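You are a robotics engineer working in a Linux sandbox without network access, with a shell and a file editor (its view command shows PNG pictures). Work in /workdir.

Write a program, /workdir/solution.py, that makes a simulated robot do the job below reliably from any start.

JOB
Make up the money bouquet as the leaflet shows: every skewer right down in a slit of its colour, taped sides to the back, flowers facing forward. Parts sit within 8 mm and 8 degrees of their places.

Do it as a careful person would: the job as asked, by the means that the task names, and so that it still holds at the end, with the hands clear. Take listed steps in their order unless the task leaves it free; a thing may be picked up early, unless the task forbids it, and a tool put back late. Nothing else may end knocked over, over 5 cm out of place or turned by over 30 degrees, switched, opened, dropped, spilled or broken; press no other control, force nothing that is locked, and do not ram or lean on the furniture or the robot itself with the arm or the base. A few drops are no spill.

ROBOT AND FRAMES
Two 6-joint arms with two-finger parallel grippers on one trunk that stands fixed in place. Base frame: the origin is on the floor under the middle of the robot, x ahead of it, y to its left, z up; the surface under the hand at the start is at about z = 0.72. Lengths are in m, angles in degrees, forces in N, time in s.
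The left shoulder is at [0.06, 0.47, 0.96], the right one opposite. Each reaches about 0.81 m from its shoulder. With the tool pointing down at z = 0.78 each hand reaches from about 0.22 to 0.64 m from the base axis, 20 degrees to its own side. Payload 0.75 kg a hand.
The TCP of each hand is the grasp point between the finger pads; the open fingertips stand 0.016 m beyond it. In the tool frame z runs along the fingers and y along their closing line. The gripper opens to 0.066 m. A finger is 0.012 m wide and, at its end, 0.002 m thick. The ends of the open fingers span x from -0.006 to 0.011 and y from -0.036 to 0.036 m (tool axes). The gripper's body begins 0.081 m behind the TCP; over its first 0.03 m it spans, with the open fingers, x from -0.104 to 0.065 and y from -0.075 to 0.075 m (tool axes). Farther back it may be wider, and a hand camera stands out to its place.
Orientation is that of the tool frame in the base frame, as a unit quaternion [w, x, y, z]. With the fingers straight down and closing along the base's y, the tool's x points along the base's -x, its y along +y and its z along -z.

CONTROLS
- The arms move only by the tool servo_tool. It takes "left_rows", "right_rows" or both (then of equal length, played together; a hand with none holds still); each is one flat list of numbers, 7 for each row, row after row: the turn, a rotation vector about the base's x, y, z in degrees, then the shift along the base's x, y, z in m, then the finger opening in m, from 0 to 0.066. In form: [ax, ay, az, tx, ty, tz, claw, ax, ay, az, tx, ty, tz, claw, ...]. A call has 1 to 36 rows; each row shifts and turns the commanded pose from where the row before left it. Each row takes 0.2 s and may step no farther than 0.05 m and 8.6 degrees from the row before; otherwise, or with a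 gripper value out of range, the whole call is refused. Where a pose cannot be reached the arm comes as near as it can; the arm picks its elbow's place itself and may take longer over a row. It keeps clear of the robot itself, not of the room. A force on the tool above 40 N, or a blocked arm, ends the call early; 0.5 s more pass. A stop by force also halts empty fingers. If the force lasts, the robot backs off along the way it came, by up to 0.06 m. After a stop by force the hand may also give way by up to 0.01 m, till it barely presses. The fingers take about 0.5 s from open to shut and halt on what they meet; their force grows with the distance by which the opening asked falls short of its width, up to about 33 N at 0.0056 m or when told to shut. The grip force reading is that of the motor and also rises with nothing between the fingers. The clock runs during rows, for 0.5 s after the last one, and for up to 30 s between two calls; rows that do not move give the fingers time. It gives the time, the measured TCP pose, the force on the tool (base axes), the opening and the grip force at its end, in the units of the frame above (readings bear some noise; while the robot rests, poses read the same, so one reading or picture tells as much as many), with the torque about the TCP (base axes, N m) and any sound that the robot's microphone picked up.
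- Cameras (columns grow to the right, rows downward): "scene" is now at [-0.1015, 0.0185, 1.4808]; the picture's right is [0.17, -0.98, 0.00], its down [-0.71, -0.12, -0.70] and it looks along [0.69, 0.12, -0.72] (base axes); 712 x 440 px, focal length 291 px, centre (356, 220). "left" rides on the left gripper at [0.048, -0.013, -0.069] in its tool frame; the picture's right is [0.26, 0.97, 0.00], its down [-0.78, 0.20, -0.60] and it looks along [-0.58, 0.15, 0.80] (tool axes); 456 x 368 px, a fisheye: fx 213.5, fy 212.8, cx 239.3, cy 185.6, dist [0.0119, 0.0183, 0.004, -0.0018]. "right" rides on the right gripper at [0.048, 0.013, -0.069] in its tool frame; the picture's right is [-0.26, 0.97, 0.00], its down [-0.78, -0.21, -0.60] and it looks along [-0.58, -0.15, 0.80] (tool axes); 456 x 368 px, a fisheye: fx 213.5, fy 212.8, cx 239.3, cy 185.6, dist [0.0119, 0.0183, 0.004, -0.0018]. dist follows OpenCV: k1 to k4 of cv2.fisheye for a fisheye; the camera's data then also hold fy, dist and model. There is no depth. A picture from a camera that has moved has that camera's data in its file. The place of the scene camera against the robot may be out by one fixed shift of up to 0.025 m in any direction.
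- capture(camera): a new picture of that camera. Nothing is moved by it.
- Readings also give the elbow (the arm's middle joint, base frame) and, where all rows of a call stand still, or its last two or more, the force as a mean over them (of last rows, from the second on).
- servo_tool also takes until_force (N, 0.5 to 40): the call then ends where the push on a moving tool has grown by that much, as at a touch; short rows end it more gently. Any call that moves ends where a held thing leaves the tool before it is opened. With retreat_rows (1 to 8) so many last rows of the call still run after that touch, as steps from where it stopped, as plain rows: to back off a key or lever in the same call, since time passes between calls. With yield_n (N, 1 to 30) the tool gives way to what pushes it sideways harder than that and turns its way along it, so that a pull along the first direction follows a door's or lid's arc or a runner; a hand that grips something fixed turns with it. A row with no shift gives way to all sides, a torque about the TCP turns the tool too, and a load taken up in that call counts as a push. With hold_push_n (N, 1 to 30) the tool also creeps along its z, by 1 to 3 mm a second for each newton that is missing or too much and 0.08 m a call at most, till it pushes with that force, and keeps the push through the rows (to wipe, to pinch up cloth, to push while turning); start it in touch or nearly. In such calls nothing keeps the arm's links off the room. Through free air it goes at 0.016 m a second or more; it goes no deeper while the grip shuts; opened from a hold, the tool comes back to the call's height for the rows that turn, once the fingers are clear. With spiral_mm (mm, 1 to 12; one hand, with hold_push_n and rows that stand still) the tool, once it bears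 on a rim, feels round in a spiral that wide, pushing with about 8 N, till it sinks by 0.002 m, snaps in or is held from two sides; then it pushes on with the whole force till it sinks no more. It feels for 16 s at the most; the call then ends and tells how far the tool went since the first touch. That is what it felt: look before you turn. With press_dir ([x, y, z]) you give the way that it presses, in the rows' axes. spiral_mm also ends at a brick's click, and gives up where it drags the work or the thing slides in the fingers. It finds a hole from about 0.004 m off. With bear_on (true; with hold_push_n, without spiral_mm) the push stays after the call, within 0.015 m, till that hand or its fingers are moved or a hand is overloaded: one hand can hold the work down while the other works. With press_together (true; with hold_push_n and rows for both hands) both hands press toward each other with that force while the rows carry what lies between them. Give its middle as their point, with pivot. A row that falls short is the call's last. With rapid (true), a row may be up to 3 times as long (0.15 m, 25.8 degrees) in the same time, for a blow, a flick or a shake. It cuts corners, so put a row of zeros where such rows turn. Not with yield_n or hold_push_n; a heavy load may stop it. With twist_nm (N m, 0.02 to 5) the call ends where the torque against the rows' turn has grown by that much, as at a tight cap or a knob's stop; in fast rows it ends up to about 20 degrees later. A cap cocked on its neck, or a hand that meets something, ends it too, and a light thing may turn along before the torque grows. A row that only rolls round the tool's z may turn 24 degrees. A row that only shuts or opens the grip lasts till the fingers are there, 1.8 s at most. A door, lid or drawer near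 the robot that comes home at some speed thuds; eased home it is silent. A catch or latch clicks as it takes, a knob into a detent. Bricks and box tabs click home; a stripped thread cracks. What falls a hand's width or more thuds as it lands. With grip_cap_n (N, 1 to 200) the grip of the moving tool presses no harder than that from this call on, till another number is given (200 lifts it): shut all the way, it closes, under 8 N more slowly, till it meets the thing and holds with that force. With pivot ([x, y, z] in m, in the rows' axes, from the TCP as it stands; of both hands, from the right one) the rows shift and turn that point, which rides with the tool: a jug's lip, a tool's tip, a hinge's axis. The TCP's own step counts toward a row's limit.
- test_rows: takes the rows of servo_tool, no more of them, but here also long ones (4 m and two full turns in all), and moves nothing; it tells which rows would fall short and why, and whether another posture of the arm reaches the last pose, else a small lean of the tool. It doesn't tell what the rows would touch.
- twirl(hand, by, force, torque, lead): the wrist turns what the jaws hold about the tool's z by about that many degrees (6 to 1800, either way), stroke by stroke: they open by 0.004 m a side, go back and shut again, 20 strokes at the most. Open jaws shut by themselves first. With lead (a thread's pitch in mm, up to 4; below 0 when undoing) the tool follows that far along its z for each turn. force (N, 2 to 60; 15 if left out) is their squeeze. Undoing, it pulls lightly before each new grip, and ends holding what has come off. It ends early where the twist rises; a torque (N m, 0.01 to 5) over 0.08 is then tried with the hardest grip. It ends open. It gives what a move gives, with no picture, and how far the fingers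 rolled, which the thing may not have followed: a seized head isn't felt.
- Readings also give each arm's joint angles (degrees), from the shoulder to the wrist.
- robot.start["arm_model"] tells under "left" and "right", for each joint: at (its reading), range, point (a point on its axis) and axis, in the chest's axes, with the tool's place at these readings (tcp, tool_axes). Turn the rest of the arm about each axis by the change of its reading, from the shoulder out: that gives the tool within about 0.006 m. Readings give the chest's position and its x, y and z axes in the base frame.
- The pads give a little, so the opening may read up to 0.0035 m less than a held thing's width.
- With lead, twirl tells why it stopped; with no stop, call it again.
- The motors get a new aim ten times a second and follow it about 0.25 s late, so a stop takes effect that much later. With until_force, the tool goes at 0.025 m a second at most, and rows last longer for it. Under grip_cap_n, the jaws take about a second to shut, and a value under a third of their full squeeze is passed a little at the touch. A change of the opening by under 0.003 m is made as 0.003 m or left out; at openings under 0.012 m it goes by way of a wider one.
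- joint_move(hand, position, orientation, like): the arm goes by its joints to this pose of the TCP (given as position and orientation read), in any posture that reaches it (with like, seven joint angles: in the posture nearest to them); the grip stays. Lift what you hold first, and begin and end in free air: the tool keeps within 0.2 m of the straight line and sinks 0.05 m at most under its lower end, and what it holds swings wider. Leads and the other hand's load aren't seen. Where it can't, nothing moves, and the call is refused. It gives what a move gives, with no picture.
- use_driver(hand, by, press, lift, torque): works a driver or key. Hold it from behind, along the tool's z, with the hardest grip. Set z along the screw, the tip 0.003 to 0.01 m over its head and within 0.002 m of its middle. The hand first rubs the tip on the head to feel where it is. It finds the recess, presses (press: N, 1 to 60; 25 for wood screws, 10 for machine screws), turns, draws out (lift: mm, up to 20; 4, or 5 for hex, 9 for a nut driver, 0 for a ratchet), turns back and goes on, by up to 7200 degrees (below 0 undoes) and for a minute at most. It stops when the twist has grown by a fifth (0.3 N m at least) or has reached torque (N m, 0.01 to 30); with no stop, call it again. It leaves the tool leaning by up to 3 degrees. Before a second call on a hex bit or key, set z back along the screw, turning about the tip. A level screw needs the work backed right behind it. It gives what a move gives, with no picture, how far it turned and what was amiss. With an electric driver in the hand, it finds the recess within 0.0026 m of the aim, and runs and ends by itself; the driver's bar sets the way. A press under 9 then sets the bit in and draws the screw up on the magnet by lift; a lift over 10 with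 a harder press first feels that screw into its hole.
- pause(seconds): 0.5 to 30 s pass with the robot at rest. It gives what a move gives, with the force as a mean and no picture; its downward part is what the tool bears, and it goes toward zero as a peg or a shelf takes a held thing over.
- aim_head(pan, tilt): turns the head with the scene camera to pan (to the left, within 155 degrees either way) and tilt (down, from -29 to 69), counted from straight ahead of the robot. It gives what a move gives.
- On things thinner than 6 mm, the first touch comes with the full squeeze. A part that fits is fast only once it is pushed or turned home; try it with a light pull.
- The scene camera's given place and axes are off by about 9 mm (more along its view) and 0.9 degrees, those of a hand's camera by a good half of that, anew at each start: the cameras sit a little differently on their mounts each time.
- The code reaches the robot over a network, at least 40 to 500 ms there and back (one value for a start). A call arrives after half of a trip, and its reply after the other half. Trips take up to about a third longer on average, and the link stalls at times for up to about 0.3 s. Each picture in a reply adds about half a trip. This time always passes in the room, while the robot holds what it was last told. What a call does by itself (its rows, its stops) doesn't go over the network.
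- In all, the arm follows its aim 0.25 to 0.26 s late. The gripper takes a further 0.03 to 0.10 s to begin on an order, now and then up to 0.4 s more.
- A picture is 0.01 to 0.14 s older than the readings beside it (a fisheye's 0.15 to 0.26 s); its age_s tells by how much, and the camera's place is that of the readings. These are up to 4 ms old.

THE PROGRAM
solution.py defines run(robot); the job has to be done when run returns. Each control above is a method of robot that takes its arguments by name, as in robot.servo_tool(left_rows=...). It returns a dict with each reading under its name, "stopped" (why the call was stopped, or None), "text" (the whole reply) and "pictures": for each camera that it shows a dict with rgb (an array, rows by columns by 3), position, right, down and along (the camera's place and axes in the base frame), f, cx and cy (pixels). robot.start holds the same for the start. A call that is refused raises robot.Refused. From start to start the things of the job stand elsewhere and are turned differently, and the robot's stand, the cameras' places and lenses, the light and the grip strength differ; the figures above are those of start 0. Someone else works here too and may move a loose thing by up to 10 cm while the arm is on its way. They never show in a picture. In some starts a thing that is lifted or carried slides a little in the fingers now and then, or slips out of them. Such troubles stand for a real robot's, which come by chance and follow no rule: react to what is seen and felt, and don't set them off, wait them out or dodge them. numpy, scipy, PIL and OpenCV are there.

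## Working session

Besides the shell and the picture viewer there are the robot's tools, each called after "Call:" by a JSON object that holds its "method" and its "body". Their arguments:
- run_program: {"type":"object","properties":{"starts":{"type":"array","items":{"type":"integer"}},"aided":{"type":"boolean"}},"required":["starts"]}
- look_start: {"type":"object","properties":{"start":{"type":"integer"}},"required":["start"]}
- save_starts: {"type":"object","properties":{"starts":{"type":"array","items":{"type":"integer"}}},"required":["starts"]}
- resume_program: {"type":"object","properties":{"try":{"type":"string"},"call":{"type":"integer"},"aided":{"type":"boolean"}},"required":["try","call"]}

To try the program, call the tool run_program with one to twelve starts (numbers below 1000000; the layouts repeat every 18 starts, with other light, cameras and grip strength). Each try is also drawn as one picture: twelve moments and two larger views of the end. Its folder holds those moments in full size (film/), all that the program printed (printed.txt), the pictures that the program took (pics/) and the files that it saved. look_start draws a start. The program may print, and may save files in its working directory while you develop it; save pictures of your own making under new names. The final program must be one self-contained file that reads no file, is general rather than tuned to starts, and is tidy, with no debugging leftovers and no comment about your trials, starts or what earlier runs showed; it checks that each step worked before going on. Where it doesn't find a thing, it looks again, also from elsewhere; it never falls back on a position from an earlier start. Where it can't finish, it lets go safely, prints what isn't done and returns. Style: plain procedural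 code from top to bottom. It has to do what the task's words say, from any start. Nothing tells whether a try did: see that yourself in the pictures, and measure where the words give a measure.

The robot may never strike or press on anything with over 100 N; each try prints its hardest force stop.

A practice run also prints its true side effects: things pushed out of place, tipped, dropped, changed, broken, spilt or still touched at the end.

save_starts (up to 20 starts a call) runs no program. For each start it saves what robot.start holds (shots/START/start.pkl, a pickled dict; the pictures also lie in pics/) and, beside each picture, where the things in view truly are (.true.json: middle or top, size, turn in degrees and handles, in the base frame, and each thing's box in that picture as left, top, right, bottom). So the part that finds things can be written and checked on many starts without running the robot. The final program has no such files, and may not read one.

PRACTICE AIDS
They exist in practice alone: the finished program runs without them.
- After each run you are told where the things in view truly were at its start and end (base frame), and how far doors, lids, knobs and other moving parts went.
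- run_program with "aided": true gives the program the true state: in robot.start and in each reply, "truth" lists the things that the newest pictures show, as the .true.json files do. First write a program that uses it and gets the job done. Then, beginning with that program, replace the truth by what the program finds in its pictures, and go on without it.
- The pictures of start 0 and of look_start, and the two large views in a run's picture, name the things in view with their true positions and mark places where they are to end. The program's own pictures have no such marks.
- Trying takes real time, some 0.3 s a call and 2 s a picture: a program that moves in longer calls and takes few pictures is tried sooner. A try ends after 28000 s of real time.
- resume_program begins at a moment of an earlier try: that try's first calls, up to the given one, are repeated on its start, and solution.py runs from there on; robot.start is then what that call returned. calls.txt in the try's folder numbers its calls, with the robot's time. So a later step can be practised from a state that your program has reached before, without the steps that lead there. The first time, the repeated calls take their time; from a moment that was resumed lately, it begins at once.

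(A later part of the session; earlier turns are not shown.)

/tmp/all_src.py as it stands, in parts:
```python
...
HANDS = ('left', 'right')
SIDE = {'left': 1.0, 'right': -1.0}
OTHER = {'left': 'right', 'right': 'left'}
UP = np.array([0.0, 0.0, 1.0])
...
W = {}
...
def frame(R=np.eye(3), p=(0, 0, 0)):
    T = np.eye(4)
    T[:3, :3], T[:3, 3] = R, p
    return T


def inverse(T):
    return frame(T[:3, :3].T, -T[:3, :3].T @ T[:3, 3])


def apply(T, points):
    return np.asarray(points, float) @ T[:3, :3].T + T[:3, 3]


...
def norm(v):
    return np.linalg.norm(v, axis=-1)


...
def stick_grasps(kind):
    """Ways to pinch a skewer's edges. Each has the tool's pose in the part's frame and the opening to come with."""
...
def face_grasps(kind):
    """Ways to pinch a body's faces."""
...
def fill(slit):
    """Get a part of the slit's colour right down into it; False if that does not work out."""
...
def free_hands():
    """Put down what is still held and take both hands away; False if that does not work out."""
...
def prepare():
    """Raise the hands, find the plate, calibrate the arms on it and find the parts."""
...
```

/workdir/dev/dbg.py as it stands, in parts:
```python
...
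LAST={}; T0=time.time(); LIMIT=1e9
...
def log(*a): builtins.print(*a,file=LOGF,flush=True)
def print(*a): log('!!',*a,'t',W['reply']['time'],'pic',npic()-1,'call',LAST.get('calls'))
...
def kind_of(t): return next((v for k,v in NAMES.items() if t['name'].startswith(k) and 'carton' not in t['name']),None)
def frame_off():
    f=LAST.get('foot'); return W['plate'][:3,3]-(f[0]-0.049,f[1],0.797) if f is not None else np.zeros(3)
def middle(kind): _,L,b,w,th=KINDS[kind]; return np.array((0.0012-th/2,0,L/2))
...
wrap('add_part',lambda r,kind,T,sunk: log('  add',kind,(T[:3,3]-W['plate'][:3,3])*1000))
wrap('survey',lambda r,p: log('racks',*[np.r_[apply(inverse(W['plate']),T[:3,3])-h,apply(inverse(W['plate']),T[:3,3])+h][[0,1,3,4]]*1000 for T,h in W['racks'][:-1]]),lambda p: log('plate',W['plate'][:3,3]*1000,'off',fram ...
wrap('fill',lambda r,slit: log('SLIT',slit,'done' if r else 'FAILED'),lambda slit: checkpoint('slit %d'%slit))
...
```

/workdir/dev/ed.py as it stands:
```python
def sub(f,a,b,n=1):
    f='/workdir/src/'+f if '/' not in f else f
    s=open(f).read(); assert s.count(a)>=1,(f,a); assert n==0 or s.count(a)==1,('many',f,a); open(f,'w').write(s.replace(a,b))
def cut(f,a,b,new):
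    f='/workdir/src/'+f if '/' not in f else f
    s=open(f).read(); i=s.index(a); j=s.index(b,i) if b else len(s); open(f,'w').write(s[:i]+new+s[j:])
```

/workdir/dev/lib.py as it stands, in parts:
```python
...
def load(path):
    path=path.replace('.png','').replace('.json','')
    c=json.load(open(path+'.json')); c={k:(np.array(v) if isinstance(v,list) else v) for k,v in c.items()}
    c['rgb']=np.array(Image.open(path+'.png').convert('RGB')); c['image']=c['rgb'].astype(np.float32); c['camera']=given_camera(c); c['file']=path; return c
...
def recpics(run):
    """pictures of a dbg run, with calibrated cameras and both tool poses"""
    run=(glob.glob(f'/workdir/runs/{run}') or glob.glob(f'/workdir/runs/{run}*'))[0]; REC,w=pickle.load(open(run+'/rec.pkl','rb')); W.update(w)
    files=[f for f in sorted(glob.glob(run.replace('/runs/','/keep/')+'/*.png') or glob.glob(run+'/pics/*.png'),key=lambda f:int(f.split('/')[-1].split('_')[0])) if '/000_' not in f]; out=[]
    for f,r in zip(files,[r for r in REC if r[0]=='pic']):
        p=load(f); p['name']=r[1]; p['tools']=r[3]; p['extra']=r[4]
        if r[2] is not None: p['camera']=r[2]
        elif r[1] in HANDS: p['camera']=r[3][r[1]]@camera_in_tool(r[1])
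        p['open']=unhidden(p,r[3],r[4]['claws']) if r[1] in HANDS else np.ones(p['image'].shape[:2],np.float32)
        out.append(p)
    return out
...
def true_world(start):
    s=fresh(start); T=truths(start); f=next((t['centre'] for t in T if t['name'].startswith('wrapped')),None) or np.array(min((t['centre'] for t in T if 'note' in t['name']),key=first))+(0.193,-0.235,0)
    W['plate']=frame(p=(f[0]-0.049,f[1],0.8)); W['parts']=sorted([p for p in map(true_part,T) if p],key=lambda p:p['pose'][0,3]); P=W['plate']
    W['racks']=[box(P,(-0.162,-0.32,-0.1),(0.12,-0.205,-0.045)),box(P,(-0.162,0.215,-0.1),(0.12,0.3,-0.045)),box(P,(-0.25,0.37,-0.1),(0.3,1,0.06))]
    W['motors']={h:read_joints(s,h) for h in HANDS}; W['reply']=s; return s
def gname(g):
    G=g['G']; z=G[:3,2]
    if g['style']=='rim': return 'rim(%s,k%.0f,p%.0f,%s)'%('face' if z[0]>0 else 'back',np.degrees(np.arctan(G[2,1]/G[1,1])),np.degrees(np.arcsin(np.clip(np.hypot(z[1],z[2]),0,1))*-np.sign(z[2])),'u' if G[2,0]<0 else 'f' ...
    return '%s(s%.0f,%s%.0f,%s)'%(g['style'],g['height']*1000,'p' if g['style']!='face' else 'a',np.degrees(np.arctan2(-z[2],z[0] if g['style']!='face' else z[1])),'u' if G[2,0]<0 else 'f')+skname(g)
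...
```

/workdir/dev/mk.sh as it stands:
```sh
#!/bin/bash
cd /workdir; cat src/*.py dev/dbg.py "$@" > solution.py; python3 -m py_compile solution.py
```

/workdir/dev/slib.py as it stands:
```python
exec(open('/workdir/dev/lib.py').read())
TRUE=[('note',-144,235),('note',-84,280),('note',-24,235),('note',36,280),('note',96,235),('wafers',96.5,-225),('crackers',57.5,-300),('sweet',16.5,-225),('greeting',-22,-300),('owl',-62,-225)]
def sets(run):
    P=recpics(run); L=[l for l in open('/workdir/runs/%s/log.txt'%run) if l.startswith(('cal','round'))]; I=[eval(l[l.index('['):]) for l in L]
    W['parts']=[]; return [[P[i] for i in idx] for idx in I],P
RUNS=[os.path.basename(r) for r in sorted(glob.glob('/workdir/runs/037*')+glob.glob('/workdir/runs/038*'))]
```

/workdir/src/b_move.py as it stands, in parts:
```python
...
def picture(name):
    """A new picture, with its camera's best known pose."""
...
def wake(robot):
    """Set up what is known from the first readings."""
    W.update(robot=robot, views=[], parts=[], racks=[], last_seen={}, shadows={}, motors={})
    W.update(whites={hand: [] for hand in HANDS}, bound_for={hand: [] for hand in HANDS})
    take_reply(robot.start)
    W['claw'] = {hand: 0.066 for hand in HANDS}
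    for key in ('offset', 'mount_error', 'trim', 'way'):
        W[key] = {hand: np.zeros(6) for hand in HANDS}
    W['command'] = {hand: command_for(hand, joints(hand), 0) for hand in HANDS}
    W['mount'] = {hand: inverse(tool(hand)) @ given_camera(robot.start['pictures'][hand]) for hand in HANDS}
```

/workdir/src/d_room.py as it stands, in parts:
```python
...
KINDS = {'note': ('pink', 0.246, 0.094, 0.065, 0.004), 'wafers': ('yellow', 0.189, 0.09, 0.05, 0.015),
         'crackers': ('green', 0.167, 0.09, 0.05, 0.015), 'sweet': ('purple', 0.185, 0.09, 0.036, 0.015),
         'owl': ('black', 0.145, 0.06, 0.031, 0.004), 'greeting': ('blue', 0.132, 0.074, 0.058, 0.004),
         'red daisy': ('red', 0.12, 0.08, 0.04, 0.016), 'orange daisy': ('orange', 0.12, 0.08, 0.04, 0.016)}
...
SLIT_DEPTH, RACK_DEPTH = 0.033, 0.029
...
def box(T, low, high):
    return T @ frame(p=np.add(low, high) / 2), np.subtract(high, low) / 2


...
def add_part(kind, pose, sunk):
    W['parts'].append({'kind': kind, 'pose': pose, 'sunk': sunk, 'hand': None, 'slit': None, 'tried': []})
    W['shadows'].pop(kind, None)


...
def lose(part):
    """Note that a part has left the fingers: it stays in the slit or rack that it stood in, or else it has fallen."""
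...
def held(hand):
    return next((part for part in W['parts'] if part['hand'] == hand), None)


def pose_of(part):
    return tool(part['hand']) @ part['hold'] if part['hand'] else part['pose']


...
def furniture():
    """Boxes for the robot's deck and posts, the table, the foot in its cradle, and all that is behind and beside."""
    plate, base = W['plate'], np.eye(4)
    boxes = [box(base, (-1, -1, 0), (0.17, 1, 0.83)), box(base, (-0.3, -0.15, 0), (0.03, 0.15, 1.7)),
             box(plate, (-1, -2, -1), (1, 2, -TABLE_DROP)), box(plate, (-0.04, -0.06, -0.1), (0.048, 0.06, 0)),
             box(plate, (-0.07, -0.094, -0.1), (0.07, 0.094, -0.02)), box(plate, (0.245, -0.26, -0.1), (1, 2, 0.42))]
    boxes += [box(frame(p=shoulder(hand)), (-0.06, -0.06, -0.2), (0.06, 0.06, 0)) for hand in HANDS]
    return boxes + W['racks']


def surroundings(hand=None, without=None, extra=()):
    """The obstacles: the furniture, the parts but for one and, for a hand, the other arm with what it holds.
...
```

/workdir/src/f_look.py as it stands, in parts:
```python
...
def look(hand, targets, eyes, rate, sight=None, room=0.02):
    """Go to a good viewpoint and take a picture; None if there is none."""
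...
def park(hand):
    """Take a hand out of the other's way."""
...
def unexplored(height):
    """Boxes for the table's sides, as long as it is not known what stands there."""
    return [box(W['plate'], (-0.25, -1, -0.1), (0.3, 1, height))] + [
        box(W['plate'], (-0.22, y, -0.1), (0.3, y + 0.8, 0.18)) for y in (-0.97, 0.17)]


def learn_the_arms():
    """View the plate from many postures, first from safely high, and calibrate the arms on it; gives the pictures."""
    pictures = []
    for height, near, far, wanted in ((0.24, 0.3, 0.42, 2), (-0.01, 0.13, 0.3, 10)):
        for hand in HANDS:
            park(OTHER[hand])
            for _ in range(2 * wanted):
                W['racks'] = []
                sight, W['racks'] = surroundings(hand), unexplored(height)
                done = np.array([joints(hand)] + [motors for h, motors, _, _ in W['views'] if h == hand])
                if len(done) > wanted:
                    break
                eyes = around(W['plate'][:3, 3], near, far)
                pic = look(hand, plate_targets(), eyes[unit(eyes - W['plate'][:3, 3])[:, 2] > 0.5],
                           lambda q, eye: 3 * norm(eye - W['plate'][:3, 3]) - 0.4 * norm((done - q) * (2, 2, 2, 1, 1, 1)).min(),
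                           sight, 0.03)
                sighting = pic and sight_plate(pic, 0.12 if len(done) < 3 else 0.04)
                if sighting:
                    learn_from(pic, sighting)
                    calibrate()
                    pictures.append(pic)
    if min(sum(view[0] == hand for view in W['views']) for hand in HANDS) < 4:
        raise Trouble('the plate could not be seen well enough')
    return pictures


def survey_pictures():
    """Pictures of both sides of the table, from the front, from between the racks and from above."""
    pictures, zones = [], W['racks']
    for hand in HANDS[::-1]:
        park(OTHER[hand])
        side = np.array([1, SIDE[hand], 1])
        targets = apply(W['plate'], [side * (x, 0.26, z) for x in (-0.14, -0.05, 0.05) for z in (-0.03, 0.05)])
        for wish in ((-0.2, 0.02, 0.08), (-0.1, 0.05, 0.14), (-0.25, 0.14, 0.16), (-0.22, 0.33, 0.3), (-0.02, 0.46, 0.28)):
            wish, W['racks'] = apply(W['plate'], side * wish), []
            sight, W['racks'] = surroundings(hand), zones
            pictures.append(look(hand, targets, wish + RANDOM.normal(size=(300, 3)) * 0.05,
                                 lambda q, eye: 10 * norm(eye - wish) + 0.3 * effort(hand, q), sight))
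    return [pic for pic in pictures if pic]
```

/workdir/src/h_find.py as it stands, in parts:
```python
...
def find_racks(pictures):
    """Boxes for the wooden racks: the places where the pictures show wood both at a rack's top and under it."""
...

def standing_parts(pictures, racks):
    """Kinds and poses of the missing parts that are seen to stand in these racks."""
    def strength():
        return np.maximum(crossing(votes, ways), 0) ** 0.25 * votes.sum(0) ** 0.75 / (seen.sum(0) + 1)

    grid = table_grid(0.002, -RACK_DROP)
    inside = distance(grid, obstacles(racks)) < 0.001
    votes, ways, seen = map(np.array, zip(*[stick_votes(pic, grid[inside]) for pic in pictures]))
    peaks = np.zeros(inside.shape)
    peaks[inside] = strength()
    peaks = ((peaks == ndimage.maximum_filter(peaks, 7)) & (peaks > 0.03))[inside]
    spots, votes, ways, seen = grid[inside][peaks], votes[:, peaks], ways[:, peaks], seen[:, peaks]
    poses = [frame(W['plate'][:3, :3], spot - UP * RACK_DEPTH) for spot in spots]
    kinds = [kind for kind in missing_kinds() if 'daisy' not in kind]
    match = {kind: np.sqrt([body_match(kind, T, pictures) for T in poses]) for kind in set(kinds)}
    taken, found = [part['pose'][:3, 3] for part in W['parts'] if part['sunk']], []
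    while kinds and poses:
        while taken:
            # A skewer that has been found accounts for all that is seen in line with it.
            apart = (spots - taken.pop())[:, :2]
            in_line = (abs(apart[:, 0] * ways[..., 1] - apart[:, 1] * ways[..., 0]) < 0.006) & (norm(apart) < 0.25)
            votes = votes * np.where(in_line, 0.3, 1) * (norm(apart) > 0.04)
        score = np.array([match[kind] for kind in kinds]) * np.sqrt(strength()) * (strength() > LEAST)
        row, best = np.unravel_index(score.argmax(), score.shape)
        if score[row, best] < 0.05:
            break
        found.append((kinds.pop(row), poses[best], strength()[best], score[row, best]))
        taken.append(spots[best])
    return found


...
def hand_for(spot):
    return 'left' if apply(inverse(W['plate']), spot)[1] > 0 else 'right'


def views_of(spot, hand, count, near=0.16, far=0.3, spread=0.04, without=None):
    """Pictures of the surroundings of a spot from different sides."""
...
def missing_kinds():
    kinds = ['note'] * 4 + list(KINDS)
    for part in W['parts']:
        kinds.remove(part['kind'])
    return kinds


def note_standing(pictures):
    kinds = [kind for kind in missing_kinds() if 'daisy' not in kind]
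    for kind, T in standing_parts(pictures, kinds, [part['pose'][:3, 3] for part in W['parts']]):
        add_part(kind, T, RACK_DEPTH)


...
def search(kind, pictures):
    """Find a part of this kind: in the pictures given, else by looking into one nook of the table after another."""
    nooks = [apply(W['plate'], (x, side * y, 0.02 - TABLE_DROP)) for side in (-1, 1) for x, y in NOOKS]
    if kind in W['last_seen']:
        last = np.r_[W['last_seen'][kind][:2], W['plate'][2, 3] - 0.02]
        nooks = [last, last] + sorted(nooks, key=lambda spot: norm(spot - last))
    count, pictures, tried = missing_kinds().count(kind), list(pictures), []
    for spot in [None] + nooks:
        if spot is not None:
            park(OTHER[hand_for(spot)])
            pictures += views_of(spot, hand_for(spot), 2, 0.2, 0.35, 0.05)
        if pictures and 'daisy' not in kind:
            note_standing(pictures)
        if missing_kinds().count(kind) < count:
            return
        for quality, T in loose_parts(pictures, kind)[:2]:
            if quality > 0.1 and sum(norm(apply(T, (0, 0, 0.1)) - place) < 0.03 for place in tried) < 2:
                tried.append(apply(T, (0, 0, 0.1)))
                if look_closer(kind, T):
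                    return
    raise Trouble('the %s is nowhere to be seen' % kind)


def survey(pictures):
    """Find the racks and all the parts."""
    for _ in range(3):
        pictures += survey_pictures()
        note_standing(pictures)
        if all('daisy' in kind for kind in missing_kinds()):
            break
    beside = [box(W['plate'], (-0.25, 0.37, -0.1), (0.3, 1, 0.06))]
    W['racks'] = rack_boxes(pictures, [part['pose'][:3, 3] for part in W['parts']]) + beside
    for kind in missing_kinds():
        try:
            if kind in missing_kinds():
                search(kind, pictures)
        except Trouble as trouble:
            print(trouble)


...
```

View /workdir/pics/z.png

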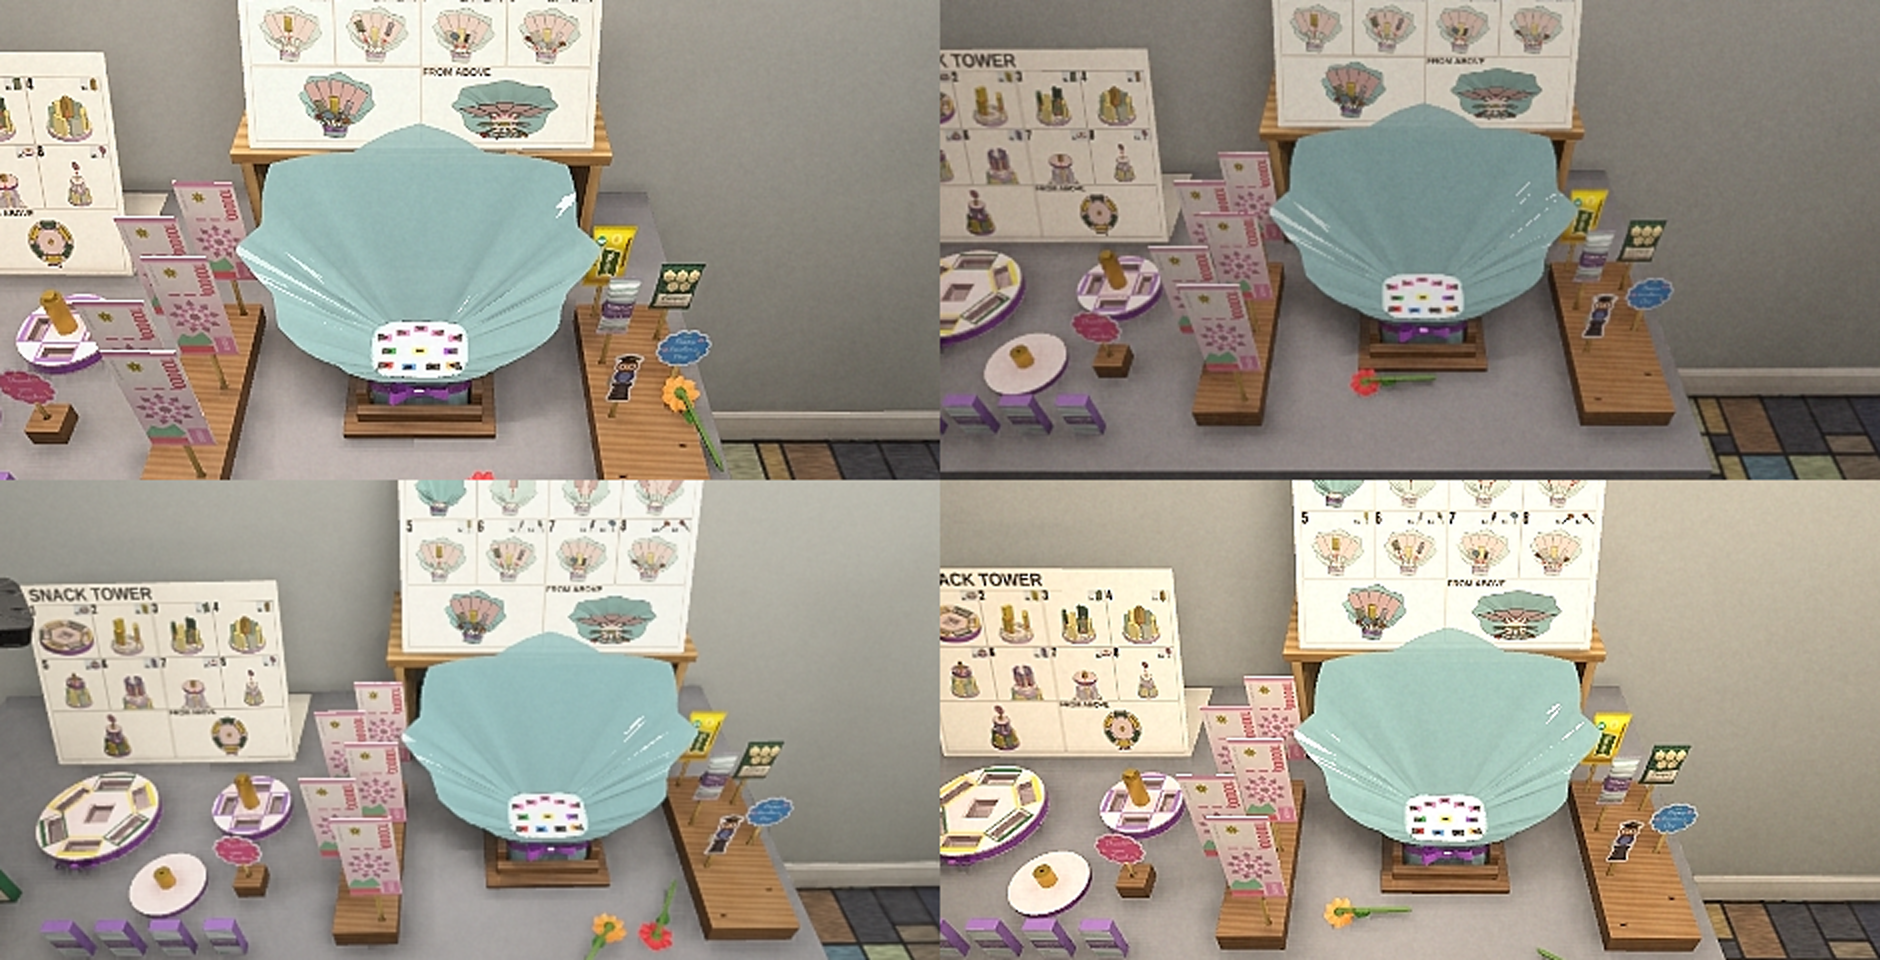

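```bash
cd /workdir && python3 - <<'EOF'
import sys; sys.path.insert(0,'dev')
from ed import *
sub('src/h_find.py','''def standing_parts(pictures, racks):
    """Kinds and poses of the missing parts that are seen to stand in these racks."""''','''def note_standing(pictures, racks, kinds):
    """Note the parts of these kinds that are seen to stand in the racks."""''')
sub('src/h_find.py','''    kinds = [kind for kind in missing_kinds() if 'daisy' not in kind]
    match = {''','''    match = {''')
sub('src/h_find.py',"taken, found = [part['pose'][:3, 3] for part in W['parts'] if part['sunk']], []","taken, kinds = [part['pose'][:3, 3] for part in W['parts'] if part['sunk']], list(kinds)")
sub('src/h_find.py',"(strength() > LEAST)","(strength() > 0.055)")
sub('src/h_find.py','''        found.append((kinds.pop(row), poses[best], strength()[best], score[row, best]))
        taken.append(spots[best])
    return found
''','''        add_part(kinds.pop(row), poses[best], RACK_DEPTH)
        taken.append(spots[best])
''')
cut('src/h_find.py','def note_standing(pictures):','NOOKS = ','')
sub('src/h_find.py','''        if pictures and 'daisy' not in kind:
            note_standing(pictures)
''','''        if len(pictures) > 3 and kind in W['shadows']:
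            note_standing(pictures, W['racks'], [kind])
''')
cut('src/h_find.py','def survey(pictures):','    for kind in missing_kinds():\n        try:','''def survey(pictures):
    """Find the racks and all the parts."""
    upright, sides = [kind for kind in missing_kinds() if 'daisy' not in kind], []
    for _ in range(3):
        W['parts'] = []
        sides += survey_pictures()
        W['racks'] = find_racks(sides)
        if W['racks']:
            note_standing(sides, W['racks'], upright)
        if len(W['parts']) == len(upright):
            break
    W['unexplored'] = [box(W['plate'], (-0.25, 0.37, -0.1), (0.3, 1, 0.06))]
    pictures += sides
''')
sub('src/f_look.py','''                W['racks'] = []
                sight, W['racks'] = surroundings(hand), unexplored(height)''','''                W['unexplored'] = []
                sight, W['unexplored'] = surroundings(hand), unexplored(height)''')
cut('src/f_look.py','def survey_pictures():','            pictures.append(look(hand, targets, wish','''SURVEY_EYES = [(-0.2, 0.02, 0.08), (-0.15, 0.1, 0.08), (-0.1, 0.05, 0.14), (-0.25, 0.14, 0.16), (-0.22, 0.33, 0.3),
               (-0.14, 0.46, 0.28), (-0.02, 0.46, 0.28), (0.09, 0.44, 0.28)]


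def survey_pictures():
    """Pictures of both sides of the table, from the front, from between the racks and from above."""
    pictures, zones = [], W['unexplored']
    for hand in HANDS[::-1]:
        park(OTHER[hand])
        side = np.array([1, SIDE[hand], 1])
        targets = apply(W['plate'], [side * (x, 0.26, z) for x in (-0.14, -0.05, 0.05) for z in (-0.03, 0.05)])
        for wish in apply(W['plate'], side * SURVEY_EYES):
            W['unexplored'] = []
            sight, W['unexplored'] = surroundings(hand), zones
''')
sub('src/d_room.py',"return boxes + W['racks']","return boxes + W['racks'] + W['unexplored']")
sub('src/b_move.py',"racks=[], ","racks=[], unexplored=[], ")
sub('dev/dbg.py',"W['racks'][:-1]","W['racks']")
sub('dev/lib.py',"(0.12,0.3,-0.045)),box(","(0.12,0.3,-0.045))]; W['unexplored']=[box(")
sub('dev/lib.py',"REC,w=pickle.load(open(run+'/rec.pkl','rb')); W.update(w)","REC,w=pickle.load(open(run+'/rec.pkl','rb')); W.update(w); W.setdefault('unexplored',[])")
EOF
cat > dev/y5.py <<'EOF'
LIMIT=3600
DROP={}
_play=play
def play(hand,commands,claw=None,rest=1,**o):
    part=held(hand)
    if part and not part['sunk'] and 'rows' in DROP and len(commands)>2:
        if DROP['rows']<len(commands):
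            n=max(DROP.pop('rows'),1); _play(hand,commands[:n],claw,0,**o)
            T=inverse(W['plate'])@pose_of(part); log('DROP',part['kind'],gname(part['grasp']),'tip',T[:3,3]*1000,'top',apply(T,(0,0,KINDS[part['kind']][1]))*1000)
            _play(hand,[],0.04,6); lose(part)
        DROP['rows']-=len(commands)
    return _play(hand,commands,claw,rest,**o)
class Next(Exception): pass
_search=search
GONE=[]
def data_search(kind,pictures):
    last=np.r_[W['last_seen'][kind][:2],W['plate'][2,3]-0.03]; hand=hand_for(last); park(OTHER[hand]); park(hand); picture('scene'); tr=list(LAST['truth'] or [])
    pics=views_of(last,hand,5,0.22,0.35,0.07); log('FAR',[p['index'] for p in pics])
    for r in REC[::-1]:
        if r[0]=='pic':
            if r[1]=='scene': break
            tr+=r[4]['truth'] or []
    known=[apply(pose_of(p),middle(p['kind'])) for p in W['parts'] if p['kind']==kind]+GONE
    tr=[t for t in tr if kind_of(t)==kind and all(norm(t['centre']+frame_off()-k)>0.015 for k in known)]
    if not tr: log('LANDED nowhere'); raise Next()
    t=tr[0]; c=t['centre']+frame_off(); GONE.append(c); log('LANDED',kind,(c-W['plate'][:3,3])*1000,t['tilt'],t['yaw'])
    if c[2]>0.7:
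        W['shadows'][len(GONE)]=[box(frame(p=c),(-0.04,-0.04,-0.02),(0.04,0.04,0.01))]
        hand=hand_for(c); park(OTHER[hand]); pics=views_of(c+UP*0.03,hand,4,0.17,0.28,0.05); log('NEAR',[p['index'] for p in pics])
    raise Next()
def experiment(robot):
    global search
    wake(robot); W['grasps'] = {kind: stick_grasps(kind) + face_grasps(kind) for kind in KINDS}
    prepare(); search=data_search; rng=np.random.default_rng(int(W['plate'][0,3]*1e7))
    for slit in range(10):
        DROP.clear()
        if rng.random()<0.6: DROP['rows']=int(rng.uniform(3,65))
        try: fill(slit)
        except Next: pass
    free_hands()
EOF
bash dev/mk.sh dev/y5.py; cat > /tmp/t.py <<'EOF'
exec(open('/workdir/dev/slib.py').read())
for run in RUNS[:3]:
    S,P=sets(run); it=iter(S[1:]); survey_pictures=lambda: next(it)+next(it); search=lambda *a:None
    survey(S[0]); print([(p['kind'],apply(inverse(W['plate']),p['pose'][:3,3])[:2]*1000) for p in W['parts']])
EOF
OPENBLAS_NUM_THREADS=1 python3 /tmp/t.py | cut -c1-400
```

```text
[('note', array([-146.,  236.])), ('sweet', array([  18., -226.])), ('note', array([-26., 234.])), ('note', array([-88., 280.])), ('note', array([ 94., 236.])), ('crackers', array([  58., -302.])), ('note', array([ 34., 280.])), ('owl', array([ -64., -226.])), ('wafers', array([  98., -226.])), ('greeting', array([ -24., -302.]))]
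[('note', array([-144.,  236.])), ('note', array([-84., 280.])), ('note', array([ 36., 280.])), ('note', array([-24., 234.])), ('note', array([ 98., 236.])), ('crackers', array([  56., -302.])), ('sweet', array([  16., -226.])), ('wafers', array([  98., -226.])), ('greeting', array([ -22., -302.])), ('owl', array([ -66., -226.]))]
[('note', array([-144.,  236.])), ('note', array([-86., 280.])), ('note', array([ 96., 236.])), ('note', array([ 36., 280.])), ('sweet', array([  18., -226.])), ('note', array([-26., 232.])), ('greeting', array([ -22., -294.])), ('crackers', array([  60., -302.])), ('owl', array([ -64., -222.])), ('wafers', array([ 102., -224.]))]
```

Call:
{"method": "run_program", "body": {"starts": [52,53,54,55,56,57,58,59,60], "aided": true}}

```text
start 52: the program ran to its end; ended at 2156 s after 930 calls; force stops 0; side effects: none; picture: runs/038_start52/film.png
truly, at the start (base frame, m): banknote on a skewer middle [0.342, 0.255, 0.849], turned -90.0 degrees; banknote on a skewer middle [0.402, 0.3, 0.849], turned -90.0 degrees; banknote on a skewer middle [0.462, 0.255, 0.849], turned -90.0 degrees; banknote on a skewer middle [0.522, 0.3, 0.849], turned -90.0 degrees; banknote on a skewer middle [0.582, 0.255, 0.849], turned -90.0 degrees; yellow wafers on a skewer middle [0.577, -0.205, 0.82], turned -90.0 degrees; green crackers on a skewer middle [0.538, -0.28, 0.809], turned -90.0 degrees; purple sweet on a skewer middle [0.497, -0.205, 0.818], turned -90.0 degrees; blue greeting on a skewer middle [0.464, -0.28, 0.792], turned -90.0 degrees; black owl on a skewer middle [0.424, -0.205, 0.798], turned -90.0 degrees; red silk daisy middle [0.639, -0.331, 0.728], turned 161.0 degrees; orange silk daisy middle [0.299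, -0.156, 0.728], turned 88.0 degrees; wrapped foot with marked slits middle [0.535, 0.02, 0.868], turned -90.0 degrees; pink thank-you topper middle [0.426, 0.456, 0.78], turned -90.0 degrees; purple sweet carton middle [0.32, 0.46, 0.755], turned -90.0 degrees
truly, at the end (base frame, m): banknote on a skewer middle [0.542, 0.022, 0.885], turned -90.0 degrees; banknote on a skewer middle [0.479, 0.08, 0.827], turned -12.0 degrees; banknote on a skewer middle [0.534, 0.066, 0.881], turned -87.0 degrees; banknote on a skewer middle [0.308, 0.14, 0.722], turned 27.0 degrees; banknote on a skewer middle [0.533, -0.026, 0.881], turned -93.0 degrees; yellow wafers on a skewer middle [0.577, -0.205, 0.82], turned -90.0 degrees; green crackers on a skewer middle [0.329, 0.029, 0.722], turned -113.0 degrees; purple sweet on a skewer middle [0.482, -0.038, 0.852], turned -91.0 degrees; blue greeting on a skewer middle [0.356, -0.086, 0.722], turned -156.0 degrees; black owl on a skewer middle [0.44, -0.018, 0.849], turned -83.0 degrees; red silk daisy middle [0.639, -0.331, 0.728], turned 161.0 degrees; orange silk daisy middle [0.299, -0.156, 0.728], turned 88.0 degrees; pink thank-you topper middle [0.426, 0.456, 0.78], turned -90.0 degrees; purple sweet carton middle [0.32, 0.46, 0.755], turned -90.0 degrees; purple sweet carton middle [0.32, 0.53, 0.755], turned -90.0 degrees; purple sweet carton middle [0.32, 0.6, 0.755], turned -90.0 degrees

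start 53: the program ran to its end; ended at 3245 s after 1537 calls; force stops 0; side effects: mb cracker on the floor; picture: runs/038_start53/film.png
truly, at the start (base frame, m): banknote on a skewer middle [0.292, 0.105, 0.849], turned -90.0 degrees; banknote on a skewer middle [0.352, 0.15, 0.849], turned -90.0 degrees; banknote on a skewer middle [0.412, 0.105, 0.849], turned -90.0 degrees; banknote on a skewer middle [0.472, 0.15, 0.849], turned -90.0 degrees; banknote on a skewer middle [0.532, 0.105, 0.849], turned -90.0 degrees; yellow wafers on a skewer middle [0.527, -0.355, 0.82], turned -90.0 degrees; green crackers on a skewer middle [0.488, -0.43, 0.809], turned -90.0 degrees; purple sweet on a skewer middle [0.447, -0.355, 0.818], turned -90.0 degrees; blue greeting on a skewer middle [0.414, -0.43, 0.792], turned -90.0 degrees; black owl on a skewer middle [0.374, -0.355, 0.798], turned -90.0 degrees; red silk daisy middle [0.293, -0.385, 0.762], turned 124.0 degrees; orange silk daisy middle [0.301, -0.269, 0.728], turned 102.0 degrees; wrapped foot with marked slits middle [0.485, -0.13, 0.868], turned -90.0 degrees; pink thank-you topper middle [0.376, 0.306, 0.78], turned -90.0 degrees; purple sweet carton middle [0.27, 0.31, 0.755], turned -90.0 degrees; bouquet leaflet middle [0.736, -0.13, 1.069], turned -90.0 degrees
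truly, at the end (base frame, m): banknote on a skewer middle [0.491, -0.128, 0.885], turned -90.0 degrees; banknote on a skewer middle [0.489, -0.045, 0.853], turned -37.0 degrees; banknote on a skewer middle [0.33, -0.046, 0.725], turned -172.0 degrees; banknote on a skewer middle [0.48, -0.084, 0.882], turned -87.0 degrees; banknote on a skewer middle [0.483, -0.176, 0.881], turned -93.0 degrees; yellow wafers on a skewer middle [0.43, -0.131, 0.859], turned -90.0 degrees; purple sweet on a skewer middle [0.43, -0.188, 0.852], turned -90.0 degrees; blue greeting on a skewer middle [0.402, -0.113, 0.828], turned -92.0 degrees; black owl on a skewer middle [0.401, -0.157, 0.833], turned -85.0 degrees; red silk daisy middle [0.293, -0.385, 0.762], turned 124.0 degrees; orange silk daisy middle [0.301, -0.269, 0.728], turned 102.0 degrees; pink thank-you topper middle [0.376, 0.306, 0.78], turned -90.0 degrees; purple sweet carton middle [0.27, 0.45, 0.755], turned -90.0 degrees; purple sweet carton middle [0.27, 0.52, 0.755], turned -90.0 degrees; purple sweet carton middle [0.27, 0.38, 0.755], turned -90.0 degrees; purple sweet carton middle [0.27, 0.31, 0.755], turned -90.0 degrees

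start 54: the program ran to its end; ended at 1718 s after 857 calls; force stops 0; side effects: mb note5 on the floor; picture: runs/038_start54/film.png
truly, at the start (base frame, m): banknote on a skewer middle [0.342, 0.255, 0.849], turned -90.0 degrees; banknote on a skewer middle [0.402, 0.3, 0.849], turned -90.0 degrees; banknote on a skewer middle [0.462, 0.255, 0.849], turned -90.0 degrees; banknote on a skewer middle [0.522, 0.3, 0.849], turned -90.0 degrees; banknote on a skewer middle [0.582, 0.255, 0.849], turned -90.0 degrees; yellow wafers on a skewer middle [0.577, -0.205, 0.82], turned -90.0 degrees; green crackers on a skewer middle [0.538, -0.28, 0.809], turned -90.0 degrees; purple sweet on a skewer middle [0.497, -0.205, 0.818], turned -90.0 degrees; blue greeting on a skewer middle [0.464, -0.28, 0.792], turned -90.0 degrees; black owl on a skewer middle [0.424, -0.205, 0.798], turned -90.0 degrees; red silk daisy middle [0.286, -0.156, 0.728], turned 157.0 degrees; orange silk daisy middle [0.34, -0.103, 0.728], turned -139.0 degrees; wrapped foot with marked slits middle [0.535, 0.02, 0.868], turned -90.0 degrees; pink thank-you topper middle [0.426, 0.456, 0.78], turned -90.0 degrees; purple sweet carton middle [0.32, 0.46, 0.755], turned -90.0 degrees
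truly, at the end (base frame, m): banknote on a skewer middle [0.542, 0.018, 0.885], turned -90.0 degrees; banknote on a skewer middle [0.533, 0.066, 0.881], turned -86.0 degrees; banknote on a skewer middle [0.534, -0.026, 0.881], turned -93.0 degrees; banknote on a skewer middle [0.524, 0.108, 0.872], turned -83.0 degrees; yellow wafers on a skewer middle [0.481, 0.018, 0.859], turned -90.0 degrees; green crackers on a skewer middle [0.537, -0.298, 0.761], turned -17.0 degrees; purple sweet on a skewer middle [0.482, -0.039, 0.852], turned -90.0 degrees; blue greeting on a skewer middle [0.452, 0.036, 0.828], turned -92.0 degrees; black owl on a skewer middle [0.451, -0.008, 0.833], turned -85.0 degrees; red silk daisy middle [0.286, -0.156, 0.728], turned 157.0 degrees; orange silk daisy middle [0.34, -0.103, 0.728], turned -139.0 degrees; pink thank-you topper middle [0.426, 0.456, 0.78], turned -90.0 degrees; purple sweet carton middle [0.32, 0.46, 0.755], turned -90.0 degrees; purple sweet carton middle [0.32, 0.53, 0.755], turned -90.0 degrees; purple sweet carton middle [0.32, 0.6, 0.755], turned -90.0 degrees; purple sweet carton middle [0.32, 0.67, 0.755], turned -90.0 degrees

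start 55: the program ran to its end; ended at 2102 s after 964 calls; force stops 0; side effects: none; picture: runs/038_start55/film.png
truly, at the start (base frame, m): banknote on a skewer middle [0.392, 0.155, 0.849], turned -90.0 degrees; banknote on a skewer middle [0.452, 0.2, 0.849], turned -90.0 degrees; banknote on a skewer middle [0.512, 0.155, 0.849], turned -90.0 degrees; banknote on a skewer middle [0.572, 0.2, 0.849], turned -90.0 degrees; banknote on a skewer middle [0.632, 0.155, 0.849], turned -90.0 degrees; yellow wafers on a skewer middle [0.627, -0.305, 0.82], turned -90.0 degrees; green crackers on a skewer middle [0.588, -0.38, 0.809], turned -90.0 degrees; purple sweet on a skewer middle [0.547, -0.305, 0.818], turned -90.0 degrees; blue greeting on a skewer middle [0.514, -0.38, 0.792], turned -90.0 degrees; black owl on a skewer middle [0.474, -0.305, 0.798], turned -90.0 degrees; red silk daisy middle [0.425, -0.176, 0.728], turned -11.0 degrees; orange silk daisy middle [0.353, -0.079, 0.728], turned -118.0 degrees; yellow wafer carton middle [0.38, 0.725, 0.764], turned -90.0 degrees; green cracker carton middle [0.46, 0.725, 0.764], turned -90.0 degrees; purple sweet carton middle [0.37, 0.57, 0.755], turned -90.0 degrees; green cracker carton middle [0.46, 0.808, 0.764], turned -90.0 degrees
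truly, at the end (base frame, m): banknote on a skewer middle [0.344, 0.124, 0.722], turned 24.0 degrees; banknote on a skewer middle [0.592, -0.078, 0.885], turned -90.0 degrees; banknote on a skewer middle [0.459, 0.053, 0.743], turned -39.0 degrees; banknote on a skewer middle [0.584, -0.034, 0.881], turned -87.0 degrees; banknote on a skewer middle [0.582, -0.123, 0.883], turned -93.0 degrees; yellow wafers on a skewer middle [0.546, -0.159, 0.833], turned 164.0 degrees; green crackers on a skewer middle [0.396, -0.157, 0.726], turned -56.0 degrees; purple sweet on a skewer middle [0.53, -0.138, 0.852], turned -91.0 degrees; blue greeting on a skewer middle [0.409, -0.114, 0.731], turned 47.0 degrees; black owl on a skewer middle [0.501, -0.106, 0.833], turned -86.0 degrees; red silk daisy middle [0.444, -0.179, 0.728], turned -28.0 degrees; orange silk daisy middle [0.396, -0.013, 0.724], turned -99.0 degrees; purple sweet carton middle [0.37, 0.43, 0.755], turned -90.0 degrees; purple sweet carton middle [0.37, 0.5, 0.755], turned -90.0 degrees; pink thank-you topper middle [0.476, 0.356, 0.78], turned -90.0 degrees; purple sweet carton middle [0.37, 0.36, 0.755], turned -90.0 degrees

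start 56: the program ran to its end; ended at 1973 s after 937 calls; force stops 0; side effects: none; picture: runs/038_start56/film.png
truly, at the start (base frame, m): banknote on a skewer middle [0.292, 0.255, 0.849], turned -90.0 degrees; banknote on a skewer middle [0.352, 0.3, 0.849], turned -90.0 degrees; banknote on a skewer middle [0.412, 0.255, 0.849], turned -90.0 degrees; banknote on a skewer middle [0.472, 0.3, 0.849], turned -90.0 degrees; banknote on a skewer middle [0.532, 0.255, 0.849], turned -90.0 degrees; yellow wafers on a skewer middle [0.527, -0.205, 0.82], turned -90.0 degrees; green crackers on a skewer middle [0.488, -0.28, 0.809], turned -90.0 degrees; purple sweet on a skewer middle [0.447, -0.205, 0.818], turned -90.0 degrees; blue greeting on a skewer middle [0.414, -0.28, 0.792], turned -90.0 degrees; black owl on a skewer middle [0.374, -0.205, 0.798], turned -90.0 degrees; red silk daisy middle [0.256, -0.14, 0.728], turned 117.0 degrees; orange silk daisy middle [0.306, 0.007, 0.728], turned -112.0 degrees; wrapped foot with marked slits middle [0.485, 0.02, 0.868], turned -90.0 degrees; pink thank-you topper middle [0.376, 0.456, 0.78], turned -90.0 degrees; bouquet leaflet middle [0.736, 0.02, 1.069], turned -90.0 degrees; purple sweet carton middle [0.27, 0.46, 0.755], turned -90.0 degrees
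truly, at the end (base frame, m): banknote on a skewer middle [0.492, 0.019, 0.885], turned -91.0 degrees; banknote on a skewer middle [0.484, 0.065, 0.881], turned -87.0 degrees; banknote on a skewer middle [0.483, -0.027, 0.881], turned -94.0 degrees; banknote on a skewer middle [0.476, 0.474, 0.744], turned 14.0 degrees; banknote on a skewer middle [0.475, 0.108, 0.872], turned -84.0 degrees; yellow wafers on a skewer middle [0.431, 0.019, 0.859], turned -91.0 degrees; green crackers on a skewer middle [0.431, 0.077, 0.843], turned -90.0 degrees; purple sweet on a skewer middle [0.527, -0.244, 0.761], turned 81.0 degrees; blue greeting on a skewer middle [0.269, -0.071, 0.722], turned -77.0 degrees; black owl on a skewer middle [0.401, -0.007, 0.833], turned -86.0 degrees; red silk daisy middle [0.256, -0.14, 0.728], turned 117.0 degrees; orange silk daisy middle [0.306, 0.007, 0.728], turned -112.0 degrees; pink thank-you topper middle [0.376, 0.456, 0.78], turned -90.0 degrees; purple sweet carton middle [0.27, 0.46, 0.755], turned -90.0 degrees; purple sweet carton middle [0.27, 0.53, 0.755], turned -90.0 degrees; purple sweet carton middle [0.27, 0.6, 0.755], turned -90.0 degrees

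start 57: the program ran to its end; ended at 2319 s after 998 calls; force stops 0; side effects: none; picture: runs/038_start57/film.png
truly, at the start (base frame, m): banknote on a skewer middle [0.342, 0.105, 0.849], turned -90.0 degrees; banknote on a skewer middle [0.402, 0.15, 0.849], turned -90.0 degrees; banknote on a skewer middle [0.462, 0.105, 0.849], turned -90.0 degrees; banknote on a skewer middle [0.522, 0.15, 0.849], turned -90.0 degrees; banknote on a skewer middle [0.582, 0.105, 0.849], turned -90.0 degrees; yellow wafers on a skewer middle [0.577, -0.355, 0.82], turned -90.0 degrees; green crackers on a skewer middle [0.538, -0.43, 0.809], turned -90.0 degrees; purple sweet on a skewer middle [0.497, -0.355, 0.818], turned -90.0 degrees; blue greeting on a skewer middle [0.464, -0.43, 0.792], turned -90.0 degrees; black owl on a skewer middle [0.424, -0.355, 0.798], turned -90.0 degrees; red silk daisy middle [0.346, -0.274, 0.728], turned 32.0 degrees; orange silk daisy middle [0.337, -0.087, 0.728], turned -164.0 degrees; wrapped foot with marked slits middle [0.535, -0.13, 0.868], turned -90.0 degrees; pink thank-you topper middle [0.426, 0.306, 0.78], turned -90.0 degrees; purple sweet carton middle [0.32, 0.31, 0.755], turned -90.0 degrees; bouquet leaflet middle [0.786, -0.13, 1.069], turned -90.0 degrees
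truly, at the end (base frame, m): banknote on a skewer middle [0.35, 0.03, 0.726], turned 66.0 degrees; banknote on a skewer middle [0.542, -0.129, 0.885], turned -90.0 degrees; banknote on a skewer middle [0.373, 0.009, 0.742], turned 172.0 degrees; banknote on a skewer middle [0.534, -0.083, 0.881], turned -87.0 degrees; banknote on a skewer middle [0.447, 0.203, 0.745], turned -110.0 degrees; yellow wafers on a skewer middle [0.481, -0.131, 0.859], turned -90.0 degrees; green crackers on a skewer middle [0.48, -0.073, 0.843], turned -90.0 degrees; purple sweet on a skewer middle [0.486, -0.363, 0.762], turned 118.0 degrees; blue greeting on a skewer middle [0.453, -0.113, 0.828], turned -92.0 degrees; black owl on a skewer middle [0.452, -0.157, 0.833], turned -85.0 degrees; red silk daisy middle [0.336, -0.214, 0.728], turned 25.0 degrees; orange silk daisy middle [0.319, -0.088, 0.728], turned 159.0 degrees; purple sweet carton middle [0.32, 0.45, 0.755], turned -90.0 degrees; purple sweet carton middle [0.32, 0.52, 0.755], turned -90.0 degrees; purple sweet carton middle [0.32, 0.38, 0.755], turned -90.0 degrees; pink thank-you topper middle [0.426, 0.306, 0.78], turned -90.0 degrees

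start 58: the program ran to its end; ended at 2055 s after 902 calls; force stops 0; side effects: none; picture: runs/038_start58/film.png
truly, at the start (base frame, m): banknote on a skewer middle [0.292, 0.205, 0.849], turned -90.0 degrees; banknote on a skewer middle [0.352, 0.25, 0.849], turned -90.0 degrees; banknote on a skewer middle [0.412, 0.205, 0.849], turned -90.0 degrees; banknote on a skewer middle [0.472, 0.25, 0.849], turned -90.0 degrees; banknote on a skewer middle [0.532, 0.205, 0.849], turned -90.0 degrees; yellow wafers on a skewer middle [0.528, -0.255, 0.82], turned -90.0 degrees; green crackers on a skewer middle [0.488, -0.33, 0.809], turned -90.0 degrees; purple sweet on a skewer middle [0.448, -0.255, 0.818], turned -90.0 degrees; blue greeting on a skewer middle [0.414, -0.33, 0.792], turned -90.0 degrees; black owl on a skewer middle [0.374, -0.255, 0.798], turned -90.0 degrees; red silk daisy middle [0.321, -0.336, 0.762], turned 121.0 degrees; orange silk daisy middle [0.305, -0.006, 0.728], turned -176.0 degrees; wrapped foot with marked slits middle [0.485, -0.03, 0.868], turned -90.0 degrees; pink thank-you topper middle [0.376, 0.406, 0.78], turned -90.0 degrees; purple sweet carton middle [0.27, 0.41, 0.755], turned -90.0 degrees; bouquet leaflet middle [0.741, -0.028, 1.069], turned -90.0 degrees
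truly, at the end (base frame, m): banknote on a skewer middle [0.329, 0.015, 0.746], turned -32.0 degrees; banknote on a skewer middle [0.492, -0.029, 0.885], turned -90.0 degrees; banknote on a skewer middle [0.483, 0.016, 0.881], turned -86.0 degrees; banknote on a skewer middle [0.484, -0.076, 0.881], turned -93.0 degrees; banknote on a skewer middle [0.473, 0.059, 0.872], turned -83.0 degrees; yellow wafers on a skewer middle [0.431, -0.031, 0.859], turned -90.0 degrees; green crackers on a skewer middle [0.43, 0.027, 0.843], turned -89.0 degrees; purple sweet on a skewer middle [0.389, -0.064, 0.808], turned 76.0 degrees; blue greeting on a skewer middle [0.367, 0.114, 0.729], turned -55.0 degrees; black owl on a skewer middle [0.401, -0.057, 0.833], turned -85.0 degrees; red silk daisy middle [0.321, -0.336, 0.762], turned 121.0 degrees; orange silk daisy middle [0.305, -0.006, 0.728], turned -174.0 degrees; pink thank-you topper middle [0.376, 0.406, 0.78], turned -90.0 degrees; purple sweet carton middle [0.27, 0.48, 0.755], turned -90.0 degrees; purple sweet carton middle [0.27, 0.41, 0.755], turned -90.0 degrees; purple sweet carton middle [0.27, 0.55, 0.755], turned -90.0 degrees

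start 59: the program ran to its end; ended at 1921 s after 899 calls; force stops 0; side effects: none; picture: runs/038_start59/film.png
truly, at the start (base frame, m): banknote on a skewer middle [0.342, 0.255, 0.849], turned -90.0 degrees; banknote on a skewer middle [0.402, 0.3, 0.849], turned -90.0 degrees; banknote on a skewer middle [0.462, 0.255, 0.849], turned -90.0 degrees; banknote on a skewer middle [0.522, 0.3, 0.849], turned -90.0 degrees; banknote on a skewer middle [0.582, 0.255, 0.849], turned -90.0 degrees; yellow wafers on a skewer middle [0.577, -0.205, 0.82], turned -90.0 degrees; green crackers on a skewer middle [0.538, -0.28, 0.809], turned -90.0 degrees; purple sweet on a skewer middle [0.497, -0.205, 0.818], turned -90.0 degrees; blue greeting on a skewer middle [0.464, -0.28, 0.792], turned -90.0 degrees; black owl on a skewer middle [0.424, -0.205, 0.798], turned -90.0 degrees; red silk daisy middle [0.262, -0.122, 0.728], turned 16.0 degrees; orange silk daisy middle [0.338, -0.092, 0.728], turned -144.0 degrees; wrapped foot with marked slits middle [0.535, 0.02, 0.868], turned -90.0 degrees; pink thank-you topper middle [0.426, 0.456, 0.78], turned -90.0 degrees; purple sweet carton middle [0.32, 0.46, 0.755], turned -90.0 degrees
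truly, at the end (base frame, m): banknote on a skewer middle [0.542, 0.02, 0.885], turned -90.0 degrees; banknote on a skewer middle [0.534, 0.066, 0.881], turned -87.0 degrees; banknote on a skewer middle [0.333, 0.027, 0.735], turned 63.0 degrees; banknote on a skewer middle [0.533, -0.026, 0.881], turned -94.0 degrees; banknote on a skewer middle [0.475, 0.305, 0.763], turned 23.0 degrees; yellow wafers on a skewer middle [0.481, 0.019, 0.859], turned -90.0 degrees; green crackers on a skewer middle [0.289, -0.188, 0.729], turned -41.0 degrees; purple sweet on a skewer middle [0.503, -0.089, 0.841], turned -139.0 degrees; blue greeting on a skewer middle [0.453, 0.037, 0.828], turned -92.0 degrees; black owl on a skewer middle [0.451, -0.006, 0.833], turned -86.0 degrees; red silk daisy middle [0.262, -0.122, 0.728], turned 16.0 degrees; orange silk daisy middle [0.326, -0.101, 0.724], turned -159.0 degrees; pink thank-you topper middle [0.426, 0.456, 0.78], turned -90.0 degrees; purple sweet carton middle [0.32, 0.46, 0.755], turned -90.0 degrees; purple sweet carton middle [0.32, 0.53, 0.755], turned -90.0 degrees; purple sweet carton middle [0.32, 0.6, 0.755], turned -90.0 degrees

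start 60: the program ran to its end; ended at 2635 s after 1134 calls; force stops 0; side effects: mb cloud is still touched; picture: runs/038_start60/film.png
truly, at the start (base frame, m): banknote on a skewer middle [0.342, 0.155, 0.849], turned -90.0 degrees; banknote on a skewer middle [0.402, 0.2, 0.849], turned -90.0 degrees; banknote on a skewer middle [0.462, 0.155, 0.849], turned -90.0 degrees; banknote on a skewer middle [0.522, 0.2, 0.849], turned -90.0 degrees; banknote on a skewer middle [0.582, 0.155, 0.849], turned -90.0 degrees; yellow wafers on a skewer middle [0.578, -0.305, 0.82], turned -90.0 degrees; green crackers on a skewer middle [0.538, -0.38, 0.809], turned -90.0 degrees; purple sweet on a skewer middle [0.498, -0.305, 0.818], turned -90.0 degrees; blue greeting on a skewer middle [0.464, -0.38, 0.792], turned -90.0 degrees; black owl on a skewer middle [0.424, -0.305, 0.798], turned -90.0 degrees; red silk daisy middle [0.628, -0.363, 0.728], turned 1.0 degrees; orange silk daisy middle [0.337, -0.019, 0.728], turned 38.0 degrees; wrapped foot with marked slits middle [0.536, -0.08, 0.868], turned -90.0 degrees; pink thank-you topper middle [0.426, 0.356, 0.78], turned -90.0 degrees; purple sweet carton middle [0.32, 0.36, 0.755], turned -90.0 degrees; purple sweet carton middle [0.32, 0.43, 0.755], turned -90.0 degrees
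truly, at the end (base frame, m): banknote on a skewer middle [0.317, -0.038, 0.732], turned 67.0 degrees; banknote on a skewer middle [0.542, -0.082, 0.885], turned -91.0 degrees; banknote on a skewer middle [0.534, -0.035, 0.881], turned -87.0 degrees; banknote on a skewer middle [0.372, -0.148, 0.731], turned 15.0 degrees; banknote on a skewer middle [0.533, -0.127, 0.881], turned -94.0 degrees; yellow wafers on a skewer middle [0.44, -0.029, 0.82], turned -140.0 degrees; green crackers on a skewer middle [0.482, -0.023, 0.843], turned -90.0 degrees; purple sweet on a skewer middle [0.482, -0.139, 0.852], turned -91.0 degrees; blue greeting on a skewer middle [0.315, -0.452, 1.096], turned 78.0 degrees; black owl on a skewer middle [0.451, -0.107, 0.833], turned -86.0 degrees; red silk daisy middle [0.628, -0.363, 0.728], turned 1.0 degrees; orange silk daisy middle [0.338, -0.018, 0.728], turned 29.0 degrees; pink thank-you topper middle [0.426, 0.356, 0.78], turned -90.0 degrees; purple sweet carton middle [0.32, 0.43, 0.755], turned -90.0 degrees; purple sweet carton middle [0.32, 0.5, 0.755], turned -90.0 degrees; purple sweet carton middle [0.32, 0.36, 0.755], turned -90.0 degrees
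```

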